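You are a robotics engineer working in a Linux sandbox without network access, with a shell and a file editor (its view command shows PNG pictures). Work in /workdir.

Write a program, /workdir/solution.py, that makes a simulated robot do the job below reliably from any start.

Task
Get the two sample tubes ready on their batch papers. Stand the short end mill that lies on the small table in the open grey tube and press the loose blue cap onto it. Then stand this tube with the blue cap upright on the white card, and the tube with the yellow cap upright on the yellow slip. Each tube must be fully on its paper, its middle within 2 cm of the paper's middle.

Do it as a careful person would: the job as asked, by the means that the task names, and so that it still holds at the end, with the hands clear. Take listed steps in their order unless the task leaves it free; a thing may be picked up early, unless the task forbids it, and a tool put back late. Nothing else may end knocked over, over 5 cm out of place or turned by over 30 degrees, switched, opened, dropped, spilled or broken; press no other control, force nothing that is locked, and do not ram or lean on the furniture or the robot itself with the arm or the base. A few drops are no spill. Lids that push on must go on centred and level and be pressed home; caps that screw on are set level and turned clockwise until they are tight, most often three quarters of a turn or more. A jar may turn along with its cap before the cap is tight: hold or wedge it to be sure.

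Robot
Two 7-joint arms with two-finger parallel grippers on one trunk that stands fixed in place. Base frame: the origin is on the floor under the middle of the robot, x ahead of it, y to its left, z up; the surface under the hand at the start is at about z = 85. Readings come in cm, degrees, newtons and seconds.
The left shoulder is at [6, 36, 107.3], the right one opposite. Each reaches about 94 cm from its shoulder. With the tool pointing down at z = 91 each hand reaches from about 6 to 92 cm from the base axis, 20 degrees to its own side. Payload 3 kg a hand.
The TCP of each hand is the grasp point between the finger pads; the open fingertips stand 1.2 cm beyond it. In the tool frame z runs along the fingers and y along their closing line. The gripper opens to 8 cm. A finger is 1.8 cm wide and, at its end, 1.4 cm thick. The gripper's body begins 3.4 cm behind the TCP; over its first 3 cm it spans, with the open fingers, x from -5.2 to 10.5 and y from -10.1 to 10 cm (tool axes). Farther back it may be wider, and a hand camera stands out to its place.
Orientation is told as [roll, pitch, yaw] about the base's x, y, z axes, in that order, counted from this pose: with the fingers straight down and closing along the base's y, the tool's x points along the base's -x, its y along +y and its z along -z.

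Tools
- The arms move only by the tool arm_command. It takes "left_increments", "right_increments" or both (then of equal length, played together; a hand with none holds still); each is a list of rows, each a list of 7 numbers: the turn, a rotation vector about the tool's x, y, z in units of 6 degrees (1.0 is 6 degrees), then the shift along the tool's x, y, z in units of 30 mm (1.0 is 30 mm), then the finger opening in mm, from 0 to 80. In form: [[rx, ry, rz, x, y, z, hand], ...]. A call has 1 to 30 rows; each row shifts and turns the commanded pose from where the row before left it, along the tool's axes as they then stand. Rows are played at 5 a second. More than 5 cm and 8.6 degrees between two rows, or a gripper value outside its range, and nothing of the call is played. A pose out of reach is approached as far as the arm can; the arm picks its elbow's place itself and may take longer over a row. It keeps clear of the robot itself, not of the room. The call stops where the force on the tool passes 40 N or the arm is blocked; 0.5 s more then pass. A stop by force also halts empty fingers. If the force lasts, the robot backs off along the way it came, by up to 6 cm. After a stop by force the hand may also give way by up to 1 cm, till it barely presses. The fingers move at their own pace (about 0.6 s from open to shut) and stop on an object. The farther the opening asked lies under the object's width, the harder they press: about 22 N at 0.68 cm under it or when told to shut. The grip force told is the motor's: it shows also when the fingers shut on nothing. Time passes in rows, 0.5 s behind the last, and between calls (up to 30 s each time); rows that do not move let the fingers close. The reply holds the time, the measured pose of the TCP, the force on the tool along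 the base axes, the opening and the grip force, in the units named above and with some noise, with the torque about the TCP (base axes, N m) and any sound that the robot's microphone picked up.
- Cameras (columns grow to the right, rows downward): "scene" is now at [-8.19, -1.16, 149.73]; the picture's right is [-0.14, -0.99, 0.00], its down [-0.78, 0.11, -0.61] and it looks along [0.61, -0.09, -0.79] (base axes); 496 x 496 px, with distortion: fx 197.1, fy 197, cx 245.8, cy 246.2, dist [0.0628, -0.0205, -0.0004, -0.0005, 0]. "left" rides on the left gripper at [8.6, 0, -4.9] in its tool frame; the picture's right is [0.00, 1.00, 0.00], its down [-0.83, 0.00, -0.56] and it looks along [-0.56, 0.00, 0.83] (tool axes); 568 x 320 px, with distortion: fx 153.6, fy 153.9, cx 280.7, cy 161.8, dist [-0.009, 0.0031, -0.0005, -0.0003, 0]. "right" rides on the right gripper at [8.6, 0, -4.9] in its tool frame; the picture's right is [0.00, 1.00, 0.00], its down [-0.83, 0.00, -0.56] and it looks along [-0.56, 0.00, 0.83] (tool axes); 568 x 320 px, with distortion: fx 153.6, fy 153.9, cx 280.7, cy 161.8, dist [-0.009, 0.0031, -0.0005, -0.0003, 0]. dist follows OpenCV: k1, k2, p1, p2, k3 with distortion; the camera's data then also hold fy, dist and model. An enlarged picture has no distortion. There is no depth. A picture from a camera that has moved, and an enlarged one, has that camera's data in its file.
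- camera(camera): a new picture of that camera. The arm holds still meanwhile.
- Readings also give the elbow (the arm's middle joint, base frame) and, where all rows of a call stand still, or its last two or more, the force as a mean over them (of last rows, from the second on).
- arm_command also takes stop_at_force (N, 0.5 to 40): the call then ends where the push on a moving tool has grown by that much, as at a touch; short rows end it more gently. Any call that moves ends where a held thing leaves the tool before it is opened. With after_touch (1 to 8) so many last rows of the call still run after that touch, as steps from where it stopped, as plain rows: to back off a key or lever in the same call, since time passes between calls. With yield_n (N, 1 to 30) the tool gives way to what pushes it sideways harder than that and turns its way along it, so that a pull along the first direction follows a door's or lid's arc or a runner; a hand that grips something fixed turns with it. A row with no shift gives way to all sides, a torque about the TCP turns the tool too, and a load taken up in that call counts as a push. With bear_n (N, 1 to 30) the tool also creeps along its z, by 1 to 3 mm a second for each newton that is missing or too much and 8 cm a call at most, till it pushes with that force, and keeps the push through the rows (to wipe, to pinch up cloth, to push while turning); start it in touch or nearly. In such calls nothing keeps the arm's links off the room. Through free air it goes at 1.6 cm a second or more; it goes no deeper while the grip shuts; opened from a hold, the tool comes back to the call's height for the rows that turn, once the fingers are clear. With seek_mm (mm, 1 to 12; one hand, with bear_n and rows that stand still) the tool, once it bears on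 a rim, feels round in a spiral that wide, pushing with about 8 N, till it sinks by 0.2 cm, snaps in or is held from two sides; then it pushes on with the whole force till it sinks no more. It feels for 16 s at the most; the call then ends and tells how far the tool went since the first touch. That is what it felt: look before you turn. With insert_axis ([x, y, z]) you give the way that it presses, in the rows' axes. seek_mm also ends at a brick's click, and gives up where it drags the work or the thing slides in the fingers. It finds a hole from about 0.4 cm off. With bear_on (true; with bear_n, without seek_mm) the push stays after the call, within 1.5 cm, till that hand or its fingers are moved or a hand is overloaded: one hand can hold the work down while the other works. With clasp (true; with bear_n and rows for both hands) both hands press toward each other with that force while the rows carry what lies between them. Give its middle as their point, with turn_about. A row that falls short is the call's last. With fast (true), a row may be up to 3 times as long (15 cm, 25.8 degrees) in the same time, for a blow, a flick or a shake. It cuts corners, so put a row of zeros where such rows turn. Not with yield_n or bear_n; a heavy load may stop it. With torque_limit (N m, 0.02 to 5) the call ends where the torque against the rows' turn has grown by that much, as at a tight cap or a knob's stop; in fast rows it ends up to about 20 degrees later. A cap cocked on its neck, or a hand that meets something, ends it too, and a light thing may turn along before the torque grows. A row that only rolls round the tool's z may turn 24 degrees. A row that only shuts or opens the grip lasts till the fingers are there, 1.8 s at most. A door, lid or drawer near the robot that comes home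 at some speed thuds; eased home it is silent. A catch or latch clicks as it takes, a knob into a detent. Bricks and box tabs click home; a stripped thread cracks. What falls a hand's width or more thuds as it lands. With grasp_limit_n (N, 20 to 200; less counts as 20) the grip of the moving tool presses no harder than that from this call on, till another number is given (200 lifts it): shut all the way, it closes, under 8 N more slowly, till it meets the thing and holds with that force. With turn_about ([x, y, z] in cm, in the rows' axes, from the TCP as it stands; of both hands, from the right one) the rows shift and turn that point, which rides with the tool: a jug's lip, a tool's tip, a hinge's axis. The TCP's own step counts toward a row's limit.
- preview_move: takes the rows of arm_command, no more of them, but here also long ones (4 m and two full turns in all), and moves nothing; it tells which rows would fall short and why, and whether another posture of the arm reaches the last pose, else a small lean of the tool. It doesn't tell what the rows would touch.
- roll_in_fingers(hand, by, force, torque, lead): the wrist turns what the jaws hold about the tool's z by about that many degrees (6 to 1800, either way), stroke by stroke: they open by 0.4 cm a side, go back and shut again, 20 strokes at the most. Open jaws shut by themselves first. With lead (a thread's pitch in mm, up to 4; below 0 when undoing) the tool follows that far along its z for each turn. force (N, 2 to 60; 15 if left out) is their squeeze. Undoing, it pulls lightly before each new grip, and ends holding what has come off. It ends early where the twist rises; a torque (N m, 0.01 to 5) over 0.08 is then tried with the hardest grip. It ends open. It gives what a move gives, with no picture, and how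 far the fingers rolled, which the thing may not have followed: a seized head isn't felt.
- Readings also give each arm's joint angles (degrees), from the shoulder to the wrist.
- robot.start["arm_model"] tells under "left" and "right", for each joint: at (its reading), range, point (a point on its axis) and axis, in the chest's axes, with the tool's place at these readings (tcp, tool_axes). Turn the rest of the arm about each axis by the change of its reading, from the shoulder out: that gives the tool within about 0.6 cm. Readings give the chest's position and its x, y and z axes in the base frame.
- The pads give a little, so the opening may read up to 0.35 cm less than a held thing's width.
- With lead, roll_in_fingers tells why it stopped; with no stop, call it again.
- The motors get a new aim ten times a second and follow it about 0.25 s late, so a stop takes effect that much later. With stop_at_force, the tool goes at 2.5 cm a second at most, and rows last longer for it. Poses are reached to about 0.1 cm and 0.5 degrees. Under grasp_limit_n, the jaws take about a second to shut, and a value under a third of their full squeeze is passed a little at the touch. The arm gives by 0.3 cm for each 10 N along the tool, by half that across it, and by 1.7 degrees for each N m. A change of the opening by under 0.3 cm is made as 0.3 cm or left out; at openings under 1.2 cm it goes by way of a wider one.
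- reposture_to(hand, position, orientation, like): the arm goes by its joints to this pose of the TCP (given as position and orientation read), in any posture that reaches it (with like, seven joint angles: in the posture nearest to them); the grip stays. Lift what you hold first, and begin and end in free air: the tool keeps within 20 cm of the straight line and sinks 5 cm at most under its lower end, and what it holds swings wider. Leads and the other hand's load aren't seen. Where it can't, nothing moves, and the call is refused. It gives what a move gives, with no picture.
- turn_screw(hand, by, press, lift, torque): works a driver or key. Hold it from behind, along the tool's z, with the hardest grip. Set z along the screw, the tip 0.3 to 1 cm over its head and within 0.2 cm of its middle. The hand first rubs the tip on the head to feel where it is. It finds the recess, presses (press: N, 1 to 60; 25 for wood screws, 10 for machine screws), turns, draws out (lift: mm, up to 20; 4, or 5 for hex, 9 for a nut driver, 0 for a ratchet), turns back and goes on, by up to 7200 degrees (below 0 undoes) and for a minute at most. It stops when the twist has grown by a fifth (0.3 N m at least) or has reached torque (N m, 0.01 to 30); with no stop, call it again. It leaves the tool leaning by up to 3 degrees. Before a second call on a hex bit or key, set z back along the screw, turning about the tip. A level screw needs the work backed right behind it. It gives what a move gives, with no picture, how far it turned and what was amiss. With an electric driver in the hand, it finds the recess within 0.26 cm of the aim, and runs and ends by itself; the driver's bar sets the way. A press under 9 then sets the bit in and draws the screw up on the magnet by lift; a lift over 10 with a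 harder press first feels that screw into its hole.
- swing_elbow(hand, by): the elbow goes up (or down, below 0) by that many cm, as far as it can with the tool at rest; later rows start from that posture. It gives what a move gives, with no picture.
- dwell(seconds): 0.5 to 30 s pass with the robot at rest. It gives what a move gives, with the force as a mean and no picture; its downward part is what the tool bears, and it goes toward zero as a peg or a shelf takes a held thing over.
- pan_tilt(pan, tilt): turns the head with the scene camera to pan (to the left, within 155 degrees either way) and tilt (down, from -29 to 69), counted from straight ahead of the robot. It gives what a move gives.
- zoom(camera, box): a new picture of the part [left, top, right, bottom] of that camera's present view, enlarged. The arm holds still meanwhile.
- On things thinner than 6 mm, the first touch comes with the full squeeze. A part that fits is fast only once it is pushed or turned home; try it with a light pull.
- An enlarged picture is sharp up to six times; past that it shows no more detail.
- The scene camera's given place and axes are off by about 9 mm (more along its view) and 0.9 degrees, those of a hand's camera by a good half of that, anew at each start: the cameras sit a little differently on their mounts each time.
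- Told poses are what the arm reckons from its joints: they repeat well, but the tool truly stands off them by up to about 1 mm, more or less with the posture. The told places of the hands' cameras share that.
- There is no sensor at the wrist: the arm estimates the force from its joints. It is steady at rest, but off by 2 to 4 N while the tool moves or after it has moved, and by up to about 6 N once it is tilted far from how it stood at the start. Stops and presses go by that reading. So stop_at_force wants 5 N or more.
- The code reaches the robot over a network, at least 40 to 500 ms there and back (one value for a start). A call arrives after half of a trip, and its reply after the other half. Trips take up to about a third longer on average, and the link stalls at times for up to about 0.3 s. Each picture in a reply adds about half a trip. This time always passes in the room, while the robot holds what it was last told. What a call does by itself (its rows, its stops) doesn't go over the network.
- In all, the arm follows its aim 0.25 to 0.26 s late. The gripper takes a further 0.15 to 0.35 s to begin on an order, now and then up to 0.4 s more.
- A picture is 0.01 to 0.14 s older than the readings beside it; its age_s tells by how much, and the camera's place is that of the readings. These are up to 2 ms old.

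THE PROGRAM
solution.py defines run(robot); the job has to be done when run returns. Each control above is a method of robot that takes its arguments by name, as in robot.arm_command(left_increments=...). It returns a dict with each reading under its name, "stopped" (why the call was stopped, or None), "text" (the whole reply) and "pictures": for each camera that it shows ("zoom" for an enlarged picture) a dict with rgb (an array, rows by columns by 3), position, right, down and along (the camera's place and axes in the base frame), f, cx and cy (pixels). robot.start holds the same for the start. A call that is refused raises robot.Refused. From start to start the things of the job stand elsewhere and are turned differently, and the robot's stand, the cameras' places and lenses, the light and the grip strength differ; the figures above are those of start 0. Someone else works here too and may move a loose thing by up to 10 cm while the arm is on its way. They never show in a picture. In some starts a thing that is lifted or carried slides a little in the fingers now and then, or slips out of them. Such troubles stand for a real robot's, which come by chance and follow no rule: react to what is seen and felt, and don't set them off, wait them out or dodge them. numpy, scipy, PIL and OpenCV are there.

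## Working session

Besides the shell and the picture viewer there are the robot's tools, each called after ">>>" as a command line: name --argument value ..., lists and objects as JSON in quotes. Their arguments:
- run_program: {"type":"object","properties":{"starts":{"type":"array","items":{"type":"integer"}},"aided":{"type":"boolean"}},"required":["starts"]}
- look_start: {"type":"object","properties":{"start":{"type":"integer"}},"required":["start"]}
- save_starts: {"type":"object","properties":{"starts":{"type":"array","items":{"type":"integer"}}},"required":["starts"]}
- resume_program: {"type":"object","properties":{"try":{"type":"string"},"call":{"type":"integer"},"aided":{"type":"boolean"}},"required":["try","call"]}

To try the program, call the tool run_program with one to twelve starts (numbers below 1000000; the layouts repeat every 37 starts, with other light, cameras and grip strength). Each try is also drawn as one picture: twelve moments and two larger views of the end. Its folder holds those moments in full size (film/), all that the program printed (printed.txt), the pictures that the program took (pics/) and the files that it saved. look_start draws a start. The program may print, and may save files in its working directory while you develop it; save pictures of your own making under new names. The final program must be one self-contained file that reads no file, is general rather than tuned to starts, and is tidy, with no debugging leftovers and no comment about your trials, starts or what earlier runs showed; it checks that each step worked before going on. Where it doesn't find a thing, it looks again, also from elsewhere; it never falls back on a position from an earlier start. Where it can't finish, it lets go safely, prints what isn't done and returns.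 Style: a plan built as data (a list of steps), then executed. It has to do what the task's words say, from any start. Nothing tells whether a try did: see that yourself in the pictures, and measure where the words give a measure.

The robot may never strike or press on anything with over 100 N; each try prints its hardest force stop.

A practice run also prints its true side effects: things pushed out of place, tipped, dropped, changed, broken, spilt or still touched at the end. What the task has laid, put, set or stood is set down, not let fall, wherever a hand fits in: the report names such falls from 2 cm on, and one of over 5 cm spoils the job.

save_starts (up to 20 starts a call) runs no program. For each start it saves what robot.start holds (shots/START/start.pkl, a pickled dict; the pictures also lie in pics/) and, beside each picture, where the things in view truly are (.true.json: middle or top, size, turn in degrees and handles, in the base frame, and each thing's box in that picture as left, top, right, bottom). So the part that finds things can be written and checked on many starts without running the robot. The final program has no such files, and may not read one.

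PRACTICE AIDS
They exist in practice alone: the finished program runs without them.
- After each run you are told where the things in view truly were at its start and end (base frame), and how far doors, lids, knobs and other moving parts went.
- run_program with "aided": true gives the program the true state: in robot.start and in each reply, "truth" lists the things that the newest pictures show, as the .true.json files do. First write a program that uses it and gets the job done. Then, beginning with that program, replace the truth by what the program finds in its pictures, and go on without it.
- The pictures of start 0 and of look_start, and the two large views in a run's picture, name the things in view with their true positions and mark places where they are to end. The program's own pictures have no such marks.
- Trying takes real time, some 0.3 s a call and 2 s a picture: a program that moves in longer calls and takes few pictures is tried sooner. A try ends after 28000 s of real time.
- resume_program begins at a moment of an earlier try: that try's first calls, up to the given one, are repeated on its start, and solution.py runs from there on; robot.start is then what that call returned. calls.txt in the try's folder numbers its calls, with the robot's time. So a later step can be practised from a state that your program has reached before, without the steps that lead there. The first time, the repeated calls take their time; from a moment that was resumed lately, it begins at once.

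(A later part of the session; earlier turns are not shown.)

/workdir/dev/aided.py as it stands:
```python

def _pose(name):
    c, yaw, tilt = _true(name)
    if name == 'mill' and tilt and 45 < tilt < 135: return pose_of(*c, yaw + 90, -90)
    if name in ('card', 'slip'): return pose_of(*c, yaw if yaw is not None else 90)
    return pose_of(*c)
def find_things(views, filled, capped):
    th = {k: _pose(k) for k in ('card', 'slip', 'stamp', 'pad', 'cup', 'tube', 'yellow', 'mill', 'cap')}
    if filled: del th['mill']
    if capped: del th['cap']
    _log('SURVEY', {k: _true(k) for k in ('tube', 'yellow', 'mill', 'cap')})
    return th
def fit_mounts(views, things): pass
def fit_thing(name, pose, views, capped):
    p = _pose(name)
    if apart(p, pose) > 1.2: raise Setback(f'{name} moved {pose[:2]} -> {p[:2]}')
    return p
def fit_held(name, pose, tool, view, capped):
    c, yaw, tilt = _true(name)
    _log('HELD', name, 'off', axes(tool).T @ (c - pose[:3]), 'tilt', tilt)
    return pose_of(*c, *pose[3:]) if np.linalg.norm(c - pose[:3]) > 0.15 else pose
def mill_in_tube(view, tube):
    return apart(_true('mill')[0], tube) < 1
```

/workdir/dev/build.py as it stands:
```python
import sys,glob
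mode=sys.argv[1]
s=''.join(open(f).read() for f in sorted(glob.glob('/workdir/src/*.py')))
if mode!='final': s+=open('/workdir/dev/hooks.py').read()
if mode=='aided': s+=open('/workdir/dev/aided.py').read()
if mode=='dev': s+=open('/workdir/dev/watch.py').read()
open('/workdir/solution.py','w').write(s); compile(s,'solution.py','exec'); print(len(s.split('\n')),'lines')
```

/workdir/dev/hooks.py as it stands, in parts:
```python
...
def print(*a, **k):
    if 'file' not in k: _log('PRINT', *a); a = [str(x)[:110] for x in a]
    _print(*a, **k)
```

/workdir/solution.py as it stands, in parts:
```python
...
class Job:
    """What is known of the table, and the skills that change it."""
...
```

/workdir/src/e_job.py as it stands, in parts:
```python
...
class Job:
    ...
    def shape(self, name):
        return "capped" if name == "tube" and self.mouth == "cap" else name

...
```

View /workdir/runs/021_start21/film.png

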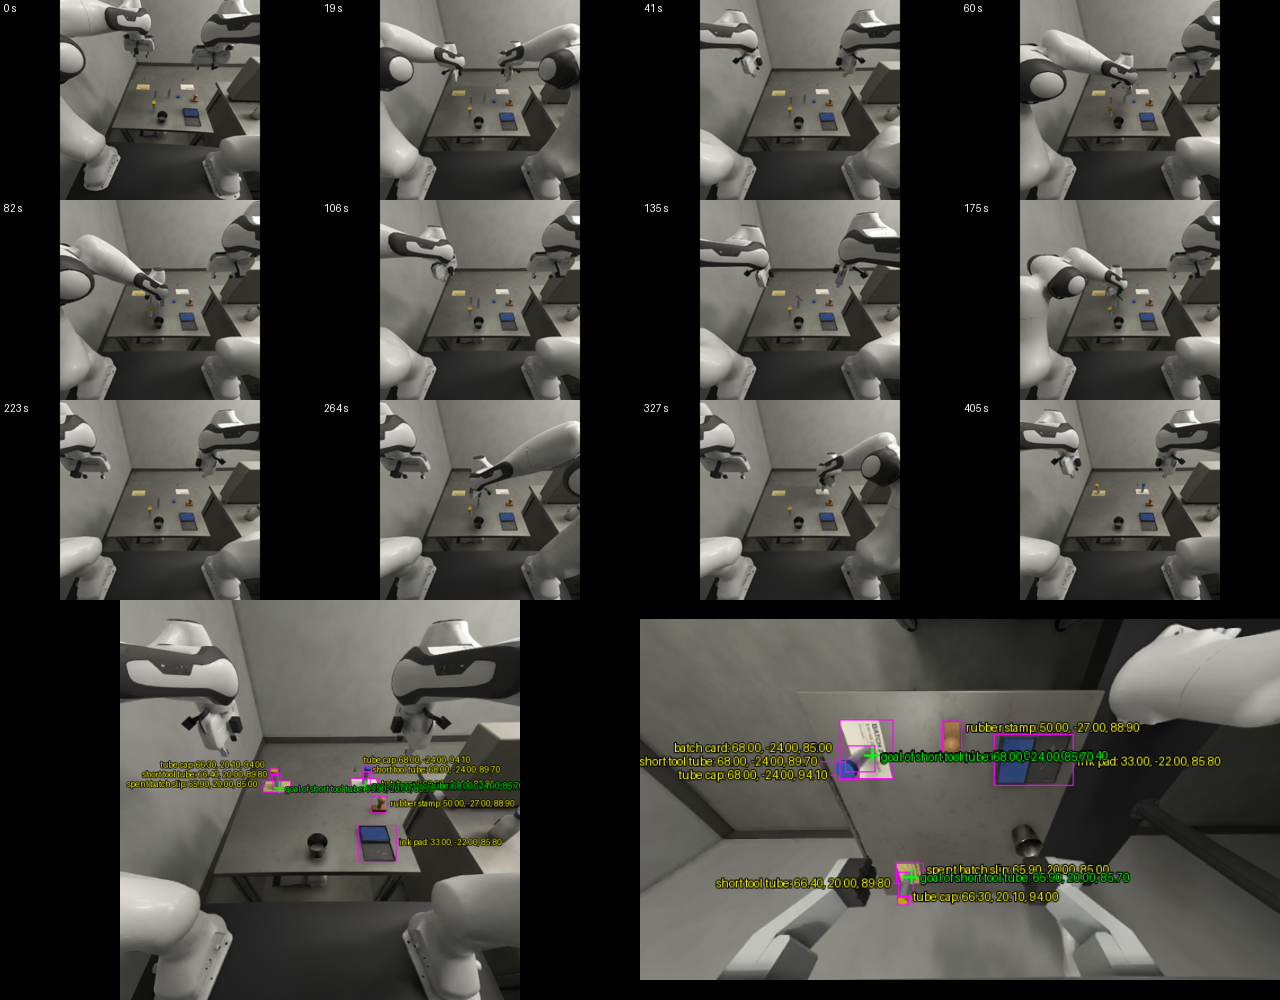

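```bash
cd /workdir && python3 - <<'EOF'
import glob,cv2,numpy as np
f=sorted(glob.glob('runs/021_start21/pics/*_zoom.png'))[-7:]
ims=[cv2.imread(x) for x in f]
sel=[cv2.resize(i,(int(i.shape[1]*330/i.shape[0]),330)) for i in (ims[2],ims[3])]
cv2.imwrite('dev/m.png',np.hstack(sel)); print(f)
EOF
```

```text
['runs/021_start21/pics/288_zoom.png', 'runs/021_start21/pics/289_zoom.png', 'runs/021_start21/pics/296_zoom.png', 'runs/021_start21/pics/303_zoom.png', 'runs/021_start21/pics/304_zoom.png', 'runs/021_start21/pics/305_zoom.png', 'runs/021_start21/pics/306_zoom.png']
```

View /workdir/dev/m.png

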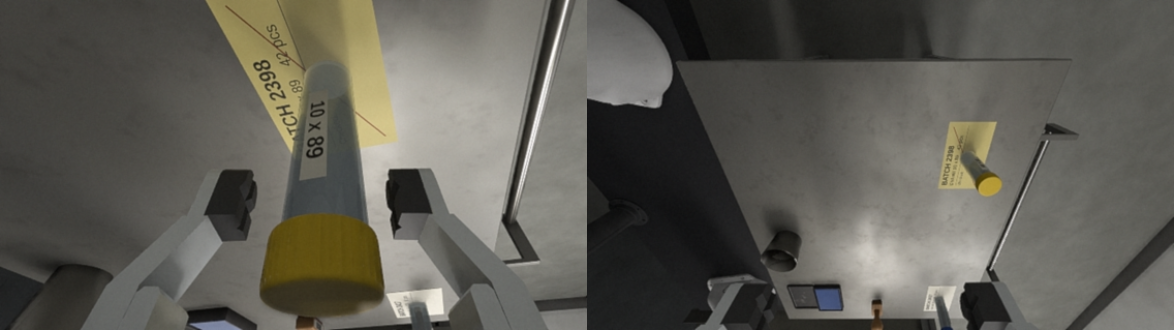

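>>> run_program --starts '[27,28,29,30,31,32,33,34,35,36]'

```text
start 27: the program ran to its end; ended at 1946 s after 1547 calls; force stops 0; side effects: none; picture: runs/024_start27/film.png
truly, at the start (base frame, cm): short sample mill middle [71.5, 2.0, 85.5], turned 90.0 degrees; tube top [68.2, 7.4, 85.4], turned 111.0 degrees; short tool tube middle [68.2, 7.4, 89.7], turned 111.0 degrees; batch card middle [83.0, -29.0, 85.0], turned 90.0 degrees; short tool tube middle [55.8, 15.6, 89.7], turned 175.0 degrees; spent batch slip middle [81.0, 15.0, 85.0], its own corners [[84.8, 8.7, 85.0], [84.8, 21.3, 85.0], [77.2, 21.3, 85.0], [77.2, 8.6, 85.0]], 100% lying open; tube cap middle [55.8, 15.6, 94.0], turned 175.0 degrees; rubber stamp middle [65.0, -32.0, 88.9], turned 90.0 degrees; ink pad middle [48.0, -27.0, 85.8], turned 90.0 degrees; tube cap middle [69.0, -19.0, 85.7], turned 90.0 degrees; sample cup middle [45.0, -5.0, 88.0], turned 90.0 degrees
truly, at the end (base frame, cm): short sample mill middle [71.5, 2.0, 85.5], turned 90.0 degrees; tube top [62.9, -3.0, 85.4], turned 112.0 degrees; short tool tube middle [62.9, -3.0, 89.7], turned 112.0 degrees; batch card middle [83.0, -29.0, 85.0], turned 90.0 degrees; short tool tube middle [55.8, 15.6, 89.7], turned 175.0 degrees; spent batch slip middle [81.0, 15.0, 85.0], its own corners [[84.8, 8.7, 85.0], [84.8, 21.3, 85.0], [77.2, 21.3, 85.0], [77.2, 8.6, 85.0]], 100% lying open; tube cap middle [55.8, 15.6, 94.0], turned 175.0 degrees; rubber stamp middle [65.0, -32.0, 88.9], turned 90.0 degrees; ink pad middle [48.0, -27.0, 85.8], turned 90.0 degrees; tube cap middle [69.0, -19.0, 85.7], turned 90.0 degrees; sample cup middle [45.0, -5.0, 88.0], turned 90.0 degrees; bottle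 cap middle [51.0, -73.0, 98.0], turned 90.0 degrees
not done: stand the end mill in the grey tube; press the blue cap onto the grey tube; stand the blue-capped tube on the white card; stand the yellow-capped tube on the yellow slip

start 28: the program ran to its end; ended at 308 s after 214 calls; force stops 0; side effects: none; picture: runs/024_start28/film.png
truly, at the start (base frame, cm): short sample mill middle [61.5, 2.0, 85.5], turned 90.0 degrees; tube top [72.9, -6.5, 85.4], turned 135.0 degrees; short tool tube middle [72.9, -6.5, 89.7], turned 135.0 degrees; batch card middle [73.0, -29.0, 85.0], turned 90.0 degrees; short tool tube middle [45.8, 23.6, 89.7], turned -43.0 degrees; spent batch slip middle [71.0, 15.0, 85.0], its own corners [[74.8, 8.7, 85.0], [74.8, 21.3, 85.0], [67.2, 21.3, 85.0], [67.2, 8.6, 85.0]], 100% lying open; tube cap middle [45.8, 23.6, 94.0], turned -43.0 degrees; rubber stamp middle [55.0, -32.0, 88.9], turned 90.0 degrees; ink pad middle [38.0, -27.0, 85.8], turned 90.0 degrees; tube cap middle [59.0, -19.0, 85.7], turned 90.0 degrees; sample cup middle [35.0, -5.0, 88.0], turned 90.0 degrees; emergency stop middle [69.7, -67.0, 113.0], slid to -0.0 (shut 0.0, open 0.8)
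truly, at the end (base frame, cm): short sample mill middle [73.1, -29.3, 89.9], turned 8.0 degrees; tube top [73.0, -29.1, 85.4], turned 139.0 degrees; short tool tube middle [73.0, -29.1, 89.7], turned 139.0 degrees; batch card middle [73.0, -29.0, 85.0], turned 90.0 degrees; short tool tube middle [71.1, 15.1, 89.7], turned -44.0 degrees; spent batch slip middle [71.0, 15.0, 85.0], its own corners [[74.8, 8.6, 85.0], [74.8, 21.3, 85.0], [67.2, 21.3, 85.0], [67.2, 8.6, 85.0]], 100% lying open; tube cap middle [71.1, 15.1, 94.0], turned -44.0 degrees; tube cap middle [73.0, -29.1, 94.1], turned 119.0 degrees; rubber stamp middle [55.0, -32.0, 88.9], turned 90.0 degrees; ink pad middle [38.0, -27.0, 85.8], turned 90.0 degrees
truly, parts that move: emergency stop slides from 0 (shut) to 8 (open) mm: -0 at the start, -0 to -0 on the way, -0 at the end
setback: a hand fell short of its aim
all steps done

start 29: the program ran to its end; ended at 537 s after 299 calls; force stops 0; side effects: none; picture: runs/024_start29/film.png
truly, at the start (base frame, cm): short sample mill middle [61.5, 7.0, 85.5], turned 90.0 degrees; tube top [59.1, 2.6, 85.4], turned 178.0 degrees; short tool tube middle [59.1, 2.6, 89.7], turned 178.0 degrees; batch card middle [73.0, -24.0, 85.0], turned 90.0 degrees; short tool tube middle [70.0, 11.5, 89.7], turned 114.0 degrees; spent batch slip middle [71.0, 20.0, 85.0], its own corners [[74.8, 13.7, 85.0], [74.8, 26.3, 85.0], [67.2, 26.3, 85.0], [67.2, 13.6, 85.0]], 100% lying open; tube cap middle [70.0, 11.5, 94.0], turned 114.0 degrees; rubber stamp middle [55.0, -27.0, 88.9], turned 90.0 degrees; tube cap middle [59.0, -14.0, 85.7], turned 90.0 degrees; ink pad middle [38.0, -22.0, 85.8], turned 90.0 degrees; sample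 cup middle [35.0, 0.0, 88.0], turned 90.0 degrees
truly, at the end (base frame, cm): short sample mill middle [73.0, -24.0, 89.9], turned -33.0 degrees; tube top [73.0, -24.0, 85.4], turned 178.0 degrees; short tool tube middle [73.0, -24.0, 89.7], turned 178.0 degrees; batch card middle [73.0, -24.0, 85.0], turned 90.0 degrees; short tool tube middle [71.0, 19.9, 89.7], turned 113.0 degrees; spent batch slip middle [71.0, 20.0, 85.0], its own corners [[74.8, 13.7, 85.0], [74.8, 26.4, 85.0], [67.2, 26.4, 85.0], [67.2, 13.7, 85.0]], 100% lying open; tube cap middle [71.0, 19.9, 94.0], turned 113.0 degrees; tube cap middle [73.0, -24.0, 94.1], turned 31.0 degrees; rubber stamp middle [55.0, -27.0, 88.9], turned 90.0 degrees; ink pad middle [38.0, -22.0, 85.8], turned 90.0 degrees
setback: the mill is not where it was
all steps done

start 30: the program ran to its end; ended at 416 s after 236 calls; force stops 0; side effects: none; picture: runs/024_start30/film.png
truly, at the start (base frame, cm): short sample mill middle [61.5, 7.0, 85.5], turned 90.0 degrees; tube top [44.7, 4.4, 85.4], turned -73.0 degrees; short tool tube middle [44.7, 4.4, 89.7], turned -73.0 degrees; batch card middle [73.0, -24.0, 85.0], turned 90.0 degrees; short tool tube middle [59.4, 14.9, 89.7], turned -131.0 degrees; spent batch slip middle [71.0, 20.0, 85.0], its own corners [[74.8, 13.7, 85.0], [74.8, 26.3, 85.0], [67.2, 26.3, 85.0], [67.2, 13.6, 85.0]], 100% lying open; tube cap middle [59.4, 14.9, 94.0], turned -131.0 degrees; rubber stamp middle [55.0, -27.0, 88.9], turned 90.0 degrees; tube cap middle [59.0, -14.0, 85.7], turned 90.0 degrees; ink pad middle [38.0, -22.0, 85.8], turned 90.0 degrees; emergency stop middle [69.7, -62.0, 113.0], slid to -0.0 (shut 0.0, open 0.8);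 sample cup middle [35.0, 0.0, 88.0], turned 90.0 degrees
truly, at the end (base frame, cm): short sample mill middle [72.9, -24.0, 89.9], turned -1.0 degrees; tube top [73.0, -24.0, 85.4], turned -73.0 degrees; short tool tube middle [73.0, -24.0, 89.7], turned -73.0 degrees; batch card middle [73.0, -24.0, 85.0], turned 90.0 degrees; short tool tube middle [70.9, 19.9, 89.7], turned -131.0 degrees; spent batch slip middle [71.0, 20.0, 85.0], its own corners [[74.8, 13.7, 85.0], [74.8, 26.3, 85.0], [67.2, 26.3, 85.0], [67.2, 13.6, 85.0]], 100% lying open; tube cap middle [70.9, 19.9, 94.0], turned -131.0 degrees; rubber stamp middle [55.0, -27.0, 88.9], turned 90.0 degrees; tube cap middle [73.0, -24.0, 94.1], turned 135.0 degrees; ink pad middle [38.0, -22.0, 85.8], turned 90.0 degrees
truly, parts that move: emergency stop slides from 0 (shut) to 8 (open) mm: -0 at the start, -0 to -0 on the way, -0 at the end
all steps done

start 31: the program ran to its end; ended at 267 s after 202 calls; force stops 0; side effects: none; picture: runs/024_start31/film.png
truly, at the start (base frame, cm): short sample mill middle [56.4, 2.0, 85.5], turned 90.0 degrees; tube top [72.5, -13.5, 85.4], turned -157.0 degrees; short tool tube middle [72.5, -13.5, 89.7], turned -157.0 degrees; batch card middle [68.0, -29.0, 85.0], turned 90.0 degrees; short tool tube middle [48.3, 16.5, 89.7], turned -33.0 degrees; spent batch slip middle [66.0, 15.0, 85.0], its own corners [[69.8, 8.7, 85.0], [69.8, 21.4, 85.0], [62.2, 21.4, 85.0], [62.2, 8.7, 85.0]], 100% lying open; tube cap middle [48.3, 16.5, 94.0], turned -33.0 degrees; rubber stamp middle [50.0, -32.0, 88.9], turned 90.0 degrees; tube cap middle [54.0, -19.0, 85.7], turned 90.0 degrees; ink pad middle [33.0, -27.0, 85.8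], turned 90.0 degrees; sample cup middle [30.0, -5.0, 88.0], turned 90.0 degrees
truly, at the end (base frame, cm): short sample mill middle [67.9, -28.9, 89.9], turned -178.0 degrees; tube top [67.9, -28.9, 85.4], turned -157.0 degrees; short tool tube middle [67.9, -28.9, 89.7], turned -157.0 degrees; batch card middle [68.0, -29.0, 85.0], turned 90.0 degrees; short tool tube middle [66.0, 15.1, 89.7], turned -34.0 degrees; spent batch slip middle [66.0, 15.0, 85.0], its own corners [[69.8, 8.7, 85.0], [69.8, 21.4, 85.0], [62.2, 21.4, 85.0], [62.2, 8.7, 85.0]], 100% lying open; tube cap middle [66.0, 15.1, 94.0], turned -34.0 degrees; tube cap middle [67.9, -28.9, 94.1], turned 105.0 degrees; rubber stamp middle [50.0, -32.0, 88.9], turned 90.0 degrees; ink pad middle [33.0, -27.0, 85.8], turned 90.0 degrees
all steps done

start 32: the program ran to its end; ended at 235 s after 189 calls; force stops 0; side effects: none; picture: runs/024_start32/film.png
truly, at the start (base frame, cm): short sample mill middle [56.5, 7.0, 85.5], turned 90.0 degrees; tube top [55.7, -27.4, 85.4], turned 131.0 degrees; short tool tube middle [55.7, -27.4, 89.7], turned 131.0 degrees; batch card middle [68.0, -24.0, 85.0], turned 90.0 degrees; short tool tube middle [39.2, 30.9, 89.7], turned 133.0 degrees; spent batch slip middle [66.0, 20.0, 85.0], its own corners [[69.8, 13.7, 85.0], [69.8, 26.3, 85.0], [62.2, 26.3, 85.0], [62.2, 13.6, 85.0]], 100% lying open; rubber stamp middle [50.0, -27.0, 88.9], turned 90.0 degrees; tube cap middle [54.0, -14.0, 85.7], turned 90.0 degrees; ink pad middle [33.0, -22.0, 85.8], turned 90.0 degrees; tube cap middle [39.2, 30.9, 94.0], turned 133.0 degrees; sample cup middle [30.0, 0.0, 88.0], turned 90.0 degrees
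truly, at the end (base frame, cm): short sample mill middle [55.5, -27.7, 89.8], turned -151.0 degrees; tube top [55.6, -27.6, 85.4], turned 123.0 degrees; short tool tube middle [55.6, -27.6, 89.7], turned 123.0 degrees; batch card middle [68.0, -24.0, 85.0], turned 90.0 degrees; short tool tube middle [39.2, 30.9, 89.7], turned 133.0 degrees; spent batch slip middle [66.0, 20.0, 85.0], its own corners [[69.8, 13.7, 85.0], [69.8, 26.3, 85.0], [62.2, 26.3, 85.0], [62.2, 13.6, 85.0]], 100% lying open; tube cap middle [39.2, 30.9, 94.0], turned 133.0 degrees; rubber stamp middle [50.0, -27.0, 88.9], turned 90.0 degrees; tube cap middle [54.0, -14.0, 85.7], turned 90.0 degrees; ink pad middle [33.0, -22.0, 85.8], turned 90.0 degrees
truly, parts that move: clamp switch turns from 0 (shut) to 60 (open) degrees: 0 at the start, 0 to 0 on the way, 0 at the end
setback: the tube is nowhere to be seen
setback: the tube is nowhere to be seen
setback: the tube is nowhere to be seen
setback: the tube is nowhere to be seen
setback: the tube is nowhere to be seen
setback: the tube is nowhere to be seen
setback: the tube is nowhere to be seen
setback: the tube is nowhere to be seen
setback: the tube is nowhere to be seen
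setback: the tube is nowhere to be seen
setback: the tube is nowhere to be seen
setback: the tube is nowhere to be seen
setback: the tube is nowhere to be seen
not done: stand the end mill in the grey tube; press the blue cap onto the grey tube; stand the blue-capped tube on the white card; stand the yellow-capped tube on the yellow slip

start 33: the program ran to its end; ended at 519 s after 389 calls; force stops 0; side effects: none; picture: runs/024_start33/film.png
truly, at the start (base frame, cm): short sample mill middle [66.4, 7.0, 85.5], turned 90.0 degrees; tube top [70.5, -26.5, 85.4], turned -130.0 degrees; short tool tube middle [70.5, -26.5, 89.7], turned -130.0 degrees; batch card middle [78.0, -24.0, 85.0], turned 90.0 degrees; short tool tube middle [58.6, 22.2, 89.7], turned 64.0 degrees; spent batch slip middle [76.0, 20.0, 85.0], its own corners [[79.8, 13.7, 85.0], [79.8, 26.4, 85.0], [72.2, 26.4, 85.0], [72.2, 13.7, 85.0]], 100% lying open; tube cap middle [58.6, 22.2, 94.0], turned 64.0 degrees; rubber stamp middle [60.0, -27.0, 88.9], turned 90.0 degrees; ink pad middle [43.0, -22.0, 85.8], turned 90.0 degrees; tube cap middle [64.0, -14.0, 85.7], turned 90.0 degrees; sample cup middle [40.0, 0.0, 88.0], turned 90.0 degrees; emergency stop middle [74.7, -62.0, 113.0], slid to -0.0 (shut 0.0, open 0.8); bottle cap middle [46.0, -68.0, 98.0], turned 90.0 degrees
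truly, at the end (base frame, cm): short sample mill middle [78.0, -24.1, 89.9], turned -163.0 degrees; tube top [78.1, -24.1, 85.4], turned -130.0 degrees; short tool tube middle [78.1, -24.1, 89.7], turned -130.0 degrees; batch card middle [78.0, -24.0, 85.0], turned 90.0 degrees; short tool tube middle [76.0, 20.1, 89.7], turned 65.0 degrees; spent batch slip middle [76.0, 20.0, 85.0], its own corners [[79.8, 13.7, 85.0], [79.8, 26.4, 85.0], [72.2, 26.4, 85.0], [72.2, 13.7, 85.0]], 100% lying open; rubber stamp middle [60.0, -27.0, 88.9], turned 90.0 degrees; tube cap middle [76.0, 20.1, 94.0], turned 65.0 degrees; tube cap middle [78.1, -24.1, 94.1], turned 176.0 degrees; ink pad middle [43.0, -22.0, 85.8], turned 90.0 degrees; sample cup middle [40.0, 0.0, 88.0], turned 90.0 degrees
truly, parts that move: emergency stop slides from 0 (shut) to 8 (open) mm: -0 at the start, -0 to -0 on the way, -0 at the end
setback: the cap did not go over the rim
setback: the cap did not go over the rim
all steps done

start 34: the program ran to its end; ended at 271 s after 204 calls; force stops 0; side effects: none; picture: runs/024_start34/film.png
truly, at the start (base frame, cm): short sample mill middle [48.5, -2.0, 85.5], turned -90.0 degrees; tube top [38.0, 14.5, 85.4], turned -15.0 degrees; short tool tube middle [38.0, 14.5, 89.7], turned -15.0 degrees; batch card middle [37.0, 29.0, 85.0], turned -90.0 degrees; short tool tube middle [67.6, -6.6, 89.7], turned -4.0 degrees; spent batch slip middle [39.0, -15.0, 85.0], its own corners [[35.2, -8.7, 85.0], [35.2, -21.3, 85.0], [42.8, -21.3, 85.0], [42.8, -8.6, 85.0]], 100% lying open; tube cap middle [67.6, -6.6, 94.0], turned -4.0 degrees; rubber stamp middle [55.0, 32.0, 88.9], turned -90.0 degrees; emergency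 stop middle [40.3, 67.0, 113.0], slid to -0.0 (shut 0.0, open 0.8); tube cap middle [51.0, 19.0, 85.7], turned -90.0 degrees; park key middle [42.6, 71.0, 105.0], slid to -0.0 (shut 0.0, open 0.4); ink pad middle [72.0, 27.0, 85.8], turned -90.0 degrees; sample cup middle [75.0, 5.0, 88.0], turned -90.0 degrees; clamp switch middle [42.3, 71.5, 95.0], turned to 0.0 degrees (shut 0.0, open 60.0); reference key middle [42.6, 77.5, 105.0], slid to -0.0 (shut 0.0, open 0.4)
truly, at the end (base frame, cm): short sample mill middle [37.0, 28.8, 89.9], turned 180.0 degrees; tube top [37.0, 28.9, 85.4], turned -16.0 degrees; short tool tube middle [37.0, 28.9, 89.7], turned -16.0 degrees; batch card middle [37.0, 29.0, 85.0], turned -90.0 degrees; short tool tube middle [39.1, -14.9, 89.7], turned -4.0 degrees; spent batch slip middle [39.0, -15.0, 85.0], its own corners [[35.2, -8.7, 85.0], [35.2, -21.4, 85.0], [42.8, -21.3, 85.0], [42.8, -8.6, 85.0]], 100% lying open; tube cap middle [39.1, -14.9, 94.0], turned -4.0 degrees; tube cap middle [37.0, 28.9, 94.1], turned 149.0 degrees; rubber stamp middle [55.0, 32.0, 88.9], turned -90.0 degrees; ink pad middle [72.0, 27.0, 85.8], turned -90.0 degrees; emergency stop middle [40.3, 67.0, 113.0], slid to -0.0 (shut 0.0, open 0.8); park key middle [42.6, 71.0, 105.0], slid to -0.0 (shut 0.0, open 0.4)
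truly, parts that move: emergency stop slides from 0 (shut) to 8 (open) mm: -0 at the start, -0 to -0 on the way, -0 at the end; park key slides from 0 (shut) to 4 (open) mm: -0 at the start, -0 to -0 on the way, -0 at the end; clamp switch turns from 0 (shut) to 60 (open) degrees: 0 at the start, 0 to 0 on the way, 0 at the end; reference key slides from 0 (shut) to 4 (open) mm: -0 at the start, -0 to -0 on the way, -0 at the end
all steps done

start 35: the program ran to its end; ended at 395 s after 296 calls; force stops 0; side effects: none; picture: runs/024_start35/film.png
truly, at the start (base frame, cm): short sample mill middle [56.5, 2.0, 85.5], turned 90.0 degrees; tube top [76.4, -11.2, 85.4], turned 117.0 degrees; short tool tube middle [76.4, -11.2, 89.7], turned 117.0 degrees; batch card middle [68.0, -29.0, 85.0], turned 90.0 degrees; short tool tube middle [41.6, 26.0, 89.7], turned 103.0 degrees; spent batch slip middle [66.0, 15.0, 85.0], its own corners [[69.8, 8.7, 85.0], [69.8, 21.3, 85.0], [62.2, 21.3, 85.0], [62.2, 8.6, 85.0]], 100% lying open; tube cap middle [41.6, 26.0, 94.0], turned 103.0 degrees; rubber stamp middle [50.0, -32.0, 88.9], turned 90.0 degrees; tube cap middle [54.0, -19.0, 85.7], turned 90.0 degrees; emergency stop middle [64.7, -67.0, 113.0], slid to -0.0 (shut 0.0, open 0.8); ink pad middle [33.0, -27.0, 85.8], turned 90.0 degrees; sample cup middle [30.0, -5.0, 88.0], turned 90.0 degrees
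truly, at the end (base frame, cm): short sample mill middle [68.0, -29.0, 89.9], turned -113.0 degrees; tube top [68.0, -28.9, 85.4], turned 117.0 degrees; short tool tube middle [68.0, -28.9, 89.7], turned 117.0 degrees; batch card middle [68.0, -29.0, 85.0], turned 90.0 degrees; short tool tube middle [66.1, 15.1, 89.7], turned 103.0 degrees; spent batch slip middle [66.0, 15.0, 85.0], its own corners [[69.8, 8.7, 85.0], [69.8, 21.3, 85.0], [62.2, 21.3, 85.0], [62.2, 8.6, 85.0]], 100% lying open; tube cap middle [66.1, 15.1, 94.0], turned 103.0 degrees; tube cap middle [68.0, -28.9, 94.1], turned 105.0 degrees; rubber stamp middle [50.0, -32.0, 88.9], turned 90.0 degrees; ink pad middle [33.0, -27.0, 85.8], turned 90.0 degrees
truly, parts that move: emergency stop slides from 0 (shut) to 8 (open) mm: -0 at the start, -0 to -0 on the way, -0 at the end
setback: stopped in row 6 (right hand): the held thing left the tool; the commanded pose is now the measured one
setback: stopped in row 5 (right hand): the held thing left the tool; the commanded pose is now the measured one
all steps done

start 36: the program ran to its end; ended at 360 s after 235 calls; force stops 0; side effects: none; picture: runs/024_start36/film.png
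truly, at the start (base frame, cm): short sample mill middle [56.4, 2.0, 85.5], turned 90.0 degrees; tube top [48.5, 8.4, 85.4], turned -41.0 degrees; short tool tube middle [48.5, 8.4, 89.7], turned -41.0 degrees; batch card middle [68.0, -29.0, 85.0], turned 90.0 degrees; short tool tube middle [59.3, 14.7, 89.7], turned -170.0 degrees; spent batch slip middle [66.0, 15.0, 85.0], its own corners [[69.8, 8.7, 85.0], [69.8, 21.4, 85.0], [62.2, 21.4, 85.0], [62.2, 8.7, 85.0]], 100% lying open; tube cap middle [54.0, -19.0, 85.7], turned 90.0 degrees; rubber stamp middle [50.0, -32.0, 88.9], turned 90.0 degrees; tube cap middle [59.3, 14.7, 94.0], turned -170.0 degrees; ink pad middle [33.0, -27.0, 85.8], turned 90.0 degrees; sample cup middle [30.0, -5.0, 88.0], turned 90.0 degrees
truly, at the end (base frame, cm): short sample mill middle [68.1, -28.8, 89.9], turned -167.0 degrees; tube top [68.1, -28.8, 85.4], turned -41.0 degrees; short tool tube middle [68.1, -28.8, 89.7], turned -41.0 degrees; batch card middle [68.0, -29.0, 85.0], turned 90.0 degrees; short tool tube middle [65.9, 14.9, 89.7], turned -172.0 degrees; spent batch slip middle [66.0, 15.0, 85.0], its own corners [[69.8, 8.7, 85.0], [69.8, 21.4, 85.0], [62.2, 21.4, 85.0], [62.2, 8.7, 85.0]], 100% lying open; tube cap middle [65.9, 14.9, 94.0], turned -172.0 degrees; rubber stamp middle [50.0, -32.0, 88.9], turned 90.0 degrees; tube cap middle [68.1, -28.8, 94.1], turned 135.0 degrees; ink pad middle [33.0, -27.0, 85.8], turned 90.0 degrees
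all steps done
```

```bash
cd /workdir && python3 dev/build.py dev && cat >> solution.py <<'EOF'
_s3 = Job.survey
_count = [0]
def _survey3(job):
    _count[0] += 1
    if _count[0] > 4 and job.mouth is None: raise KeyError('enough')
    _s3(job)
Job.survey = _survey3
EOF
```

```text
1466 lines
```

>>> run_program --starts '[27,28,32,33]' --aided true

```text
start 27: the program ran to its end; ended at 217 s after 178 calls; force stops 0; side effects: none; picture: runs/025_start27/film.png
truly, at the start (base frame, cm): short sample mill middle [71.5, 2.0, 85.5], turned 90.0 degrees; tube top [68.2, 7.4, 85.4], turned 111.0 degrees; short tool tube middle [68.2, 7.4, 89.7], turned 111.0 degrees; batch card middle [83.0, -29.0, 85.0], turned 90.0 degrees; short tool tube middle [55.8, 15.6, 89.7], turned 175.0 degrees; spent batch slip middle [81.0, 15.0, 85.0], its own corners [[84.8, 8.7, 85.0], [84.8, 21.3, 85.0], [77.2, 21.3, 85.0], [77.2, 8.6, 85.0]], 100% lying open; tube cap middle [55.8, 15.6, 94.0], turned 175.0 degrees; rubber stamp middle [65.0, -32.0, 88.9], turned 90.0 degrees; ink pad middle [48.0, -27.0, 85.8], turned 90.0 degrees; tube cap middle [69.0, -19.0, 85.7], turned 90.0 degrees; sample cup middle [45.0, -5.0, 88.0], turned 90.0 degrees
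truly, at the end (base frame, cm): short sample mill middle [71.5, 2.0, 85.5], turned 90.0 degrees; tube top [62.9, -11.9, 85.4], turned 111.0 degrees; short tool tube middle [62.9, -11.9, 89.7], turned 111.0 degrees; batch card middle [83.0, -29.0, 85.0], turned 90.0 degrees; short tool tube middle [55.8, 15.6, 89.7], turned 175.0 degrees; spent batch slip middle [81.0, 15.0, 85.0], its own corners [[84.8, 8.7, 85.0], [84.8, 21.3, 85.0], [77.2, 21.3, 85.0], [77.2, 8.6, 85.0]], 100% lying open; tube cap middle [69.0, -19.0, 85.7], turned 90.0 degrees; sample cup middle [45.0, -5.0, 88.0], turned 90.0 degrees; rubber stamp middle [65.0, -32.0, 88.9], turned 90.0 degrees; ink pad middle [48.0, -27.0, 85.8], turned 90.0 degrees; tube cap middle [55.8, 15.6, 94.0], turned 175.0 degrees
)
    ~~~~^^^^^^^^^^^^^
  File "solution.py", line 1332, in run
    job.survey()
    ~~~~~~~~~~^^
  File "solution.py", line 1470, in _survey3
    if _count[0] > 4 and job.mouth is None: raise KeyError('enough')
                                            ^^^^^^^^^^^^^^^^^^^^^^^^
KeyError: 'enough'

start 28: the program ran to its end; ended at 312 s after 215 calls; force stops 0; side effects: none; picture: runs/025_start28/film.png
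truly, at the start (base frame, cm): short sample mill middle [61.5, 2.0, 85.5], turned 90.0 degrees; tube top [72.9, -6.5, 85.4], turned 135.0 degrees; short tool tube middle [72.9, -6.5, 89.7], turned 135.0 degrees; batch card middle [73.0, -29.0, 85.0], turned 90.0 degrees; short tool tube middle [45.8, 23.6, 89.7], turned -43.0 degrees; spent batch slip middle [71.0, 15.0, 85.0], its own corners [[74.8, 8.7, 85.0], [74.8, 21.3, 85.0], [67.2, 21.3, 85.0], [67.2, 8.6, 85.0]], 100% lying open; tube cap middle [45.8, 23.6, 94.0], turned -43.0 degrees; rubber stamp middle [55.0, -32.0, 88.9], turned 90.0 degrees; ink pad middle [38.0, -27.0, 85.8], turned 90.0 degrees; tube cap middle [59.0, -19.0, 85.7], turned 90.0 degrees; sample cup middle [35.0, -5.0, 88.0], turned 90.0 degrees; emergency stop middle [69.7, -67.0, 113.0], slid to -0.0 (shut 0.0, open 0.8)
truly, at the end (base frame, cm): short sample mill middle [73.0, -29.0, 89.9], turned 18.0 degrees; tube top [73.0, -29.1, 85.4], turned 134.0 degrees; short tool tube middle [73.0, -29.1, 89.7], turned 134.0 degrees; batch card middle [73.0, -29.0, 85.0], turned 90.0 degrees; short tool tube middle [70.8, 15.0, 89.7], turned -43.0 degrees; spent batch slip middle [71.0, 15.0, 85.0], its own corners [[74.8, 8.7, 85.0], [74.8, 21.3, 85.0], [67.2, 21.4, 85.0], [67.2, 8.7, 85.0]], 100% lying open; tube cap middle [70.8, 15.0, 94.0], turned -43.0 degrees; tube cap middle [73.0, -29.1, 94.1], turned 115.0 degrees; rubber stamp middle [55.0, -32.0, 88.9], turned 90.0 degrees; ink pad middle [38.0, -27.0, 85.8], turned 90.0 degrees
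truly, parts that move: emergency stop slides from 0 (shut) to 8 (open) mm: -0 at the start, -0 to -0 on the way, -0 at the end
setback: a hand fell short of its aim
all steps done

start 32: the program ran to its end; ended at 307 s after 214 calls; force stops 0; side effects: none; picture: runs/025_start32/film.png
truly, at the start (base frame, cm): short sample mill middle [56.5, 7.0, 85.5], turned 90.0 degrees; tube top [55.7, -27.4, 85.4], turned 131.0 degrees; short tool tube middle [55.7, -27.4, 89.7], turned 131.0 degrees; batch card middle [68.0, -24.0, 85.0], turned 90.0 degrees; short tool tube middle [39.2, 30.9, 89.7], turned 133.0 degrees; spent batch slip middle [66.0, 20.0, 85.0], its own corners [[69.8, 13.7, 85.0], [69.8, 26.3, 85.0], [62.2, 26.3, 85.0], [62.2, 13.6, 85.0]], 100% lying open; rubber stamp middle [50.0, -27.0, 88.9], turned 90.0 degrees; tube cap middle [54.0, -14.0, 85.7], turned 90.0 degrees; ink pad middle [33.0, -22.0, 85.8], turned 90.0 degrees; tube cap middle [39.2, 30.9, 94.0], turned 133.0 degrees; sample cup middle [30.0, 0.0, 88.0], turned 90.0 degrees
truly, at the end (base frame, cm): short sample mill middle [68.2, -24.1, 89.9], turned -150.0 degrees; tube top [68.0, -23.9, 85.4], turned 131.0 degrees; short tool tube middle [68.0, -23.9, 89.7], turned 131.0 degrees; batch card middle [68.0, -24.0, 85.0], turned 90.0 degrees; short tool tube middle [65.9, 20.2, 89.7], turned 131.0 degrees; spent batch slip middle [66.0, 20.0, 85.0], its own corners [[69.8, 13.7, 85.0], [69.8, 26.4, 85.0], [62.2, 26.4, 85.0], [62.2, 13.7, 85.0]], 100% lying open; tube cap middle [65.9, 20.2, 94.0], turned 131.0 degrees; rubber stamp middle [50.0, -27.0, 88.9], turned 90.0 degrees; tube cap middle [68.0, -24.0, 94.1], turned 165.0 degrees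; ink pad middle [33.0, -22.0, 85.8], turned 90.0 degrees
truly, parts that move: clamp switch turns from 0 (shut) to 60 (open) degrees: 0 at the start, 0 to 0 on the way, 0 at the end
all steps done

start 33: the program ran to its end; ended at 250 s after 198 calls; force stops 0; side effects: none; picture: runs/025_start33/film.png
truly, at the start (base frame, cm): short sample mill middle [66.4, 7.0, 85.5], turned 90.0 degrees; tube top [70.5, -26.5, 85.4], turned -130.0 degrees; short tool tube middle [70.5, -26.5, 89.7], turned -130.0 degrees; batch card middle [78.0, -24.0, 85.0], turned 90.0 degrees; short tool tube middle [58.6, 22.2, 89.7], turned 64.0 degrees; spent batch slip middle [76.0, 20.0, 85.0], its own corners [[79.8, 13.7, 85.0], [79.8, 26.4, 85.0], [72.2, 26.4, 85.0], [72.2, 13.7, 85.0]], 100% lying open; tube cap middle [58.6, 22.2, 94.0], turned 64.0 degrees; rubber stamp middle [60.0, -27.0, 88.9], turned 90.0 degrees; ink pad middle [43.0, -22.0, 85.8], turned 90.0 degrees; tube cap middle [64.0, -14.0, 85.7], turned 90.0 degrees; sample cup middle [40.0, 0.0, 88.0], turned 90.0 degrees; emergency stop middle [74.7, -62.0, 113.0], slid to -0.0 (shut 0.0, open 0.8); bottle cap middle [46.0, -68.0, 98.0], turned 90.0 degrees
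truly, at the end (base frame, cm): short sample mill middle [78.0, -24.0, 89.9], turned -163.0 degrees; tube top [78.0, -24.0, 85.4], turned -130.0 degrees; short tool tube middle [78.0, -24.0, 89.7], turned -130.0 degrees; batch card middle [78.0, -24.0, 85.0], turned 90.0 degrees; short tool tube middle [75.9, 20.0, 89.7], turned 65.0 degrees; spent batch slip middle [76.0, 20.0, 85.0], its own corners [[79.8, 13.7, 85.0], [79.8, 26.4, 85.0], [72.2, 26.4, 85.0], [72.2, 13.7, 85.0]], 100% lying open; rubber stamp middle [60.0, -27.0, 88.9], turned 90.0 degrees; tube cap middle [75.9, 20.0, 94.0], turned 65.0 degrees; tube cap middle [78.0, -24.0, 94.1], turned 90.0 degrees; ink pad middle [43.0, -22.0, 85.8], turned 90.0 degrees; sample cup middle [40.0, 0.0, 88.0], turned 90.0 degrees
truly, parts that move: emergency stop slides from 0 (shut) to 8 (open) mm: -0 at the start, -0 to -0 on the way, -0 at the end
all steps done
```

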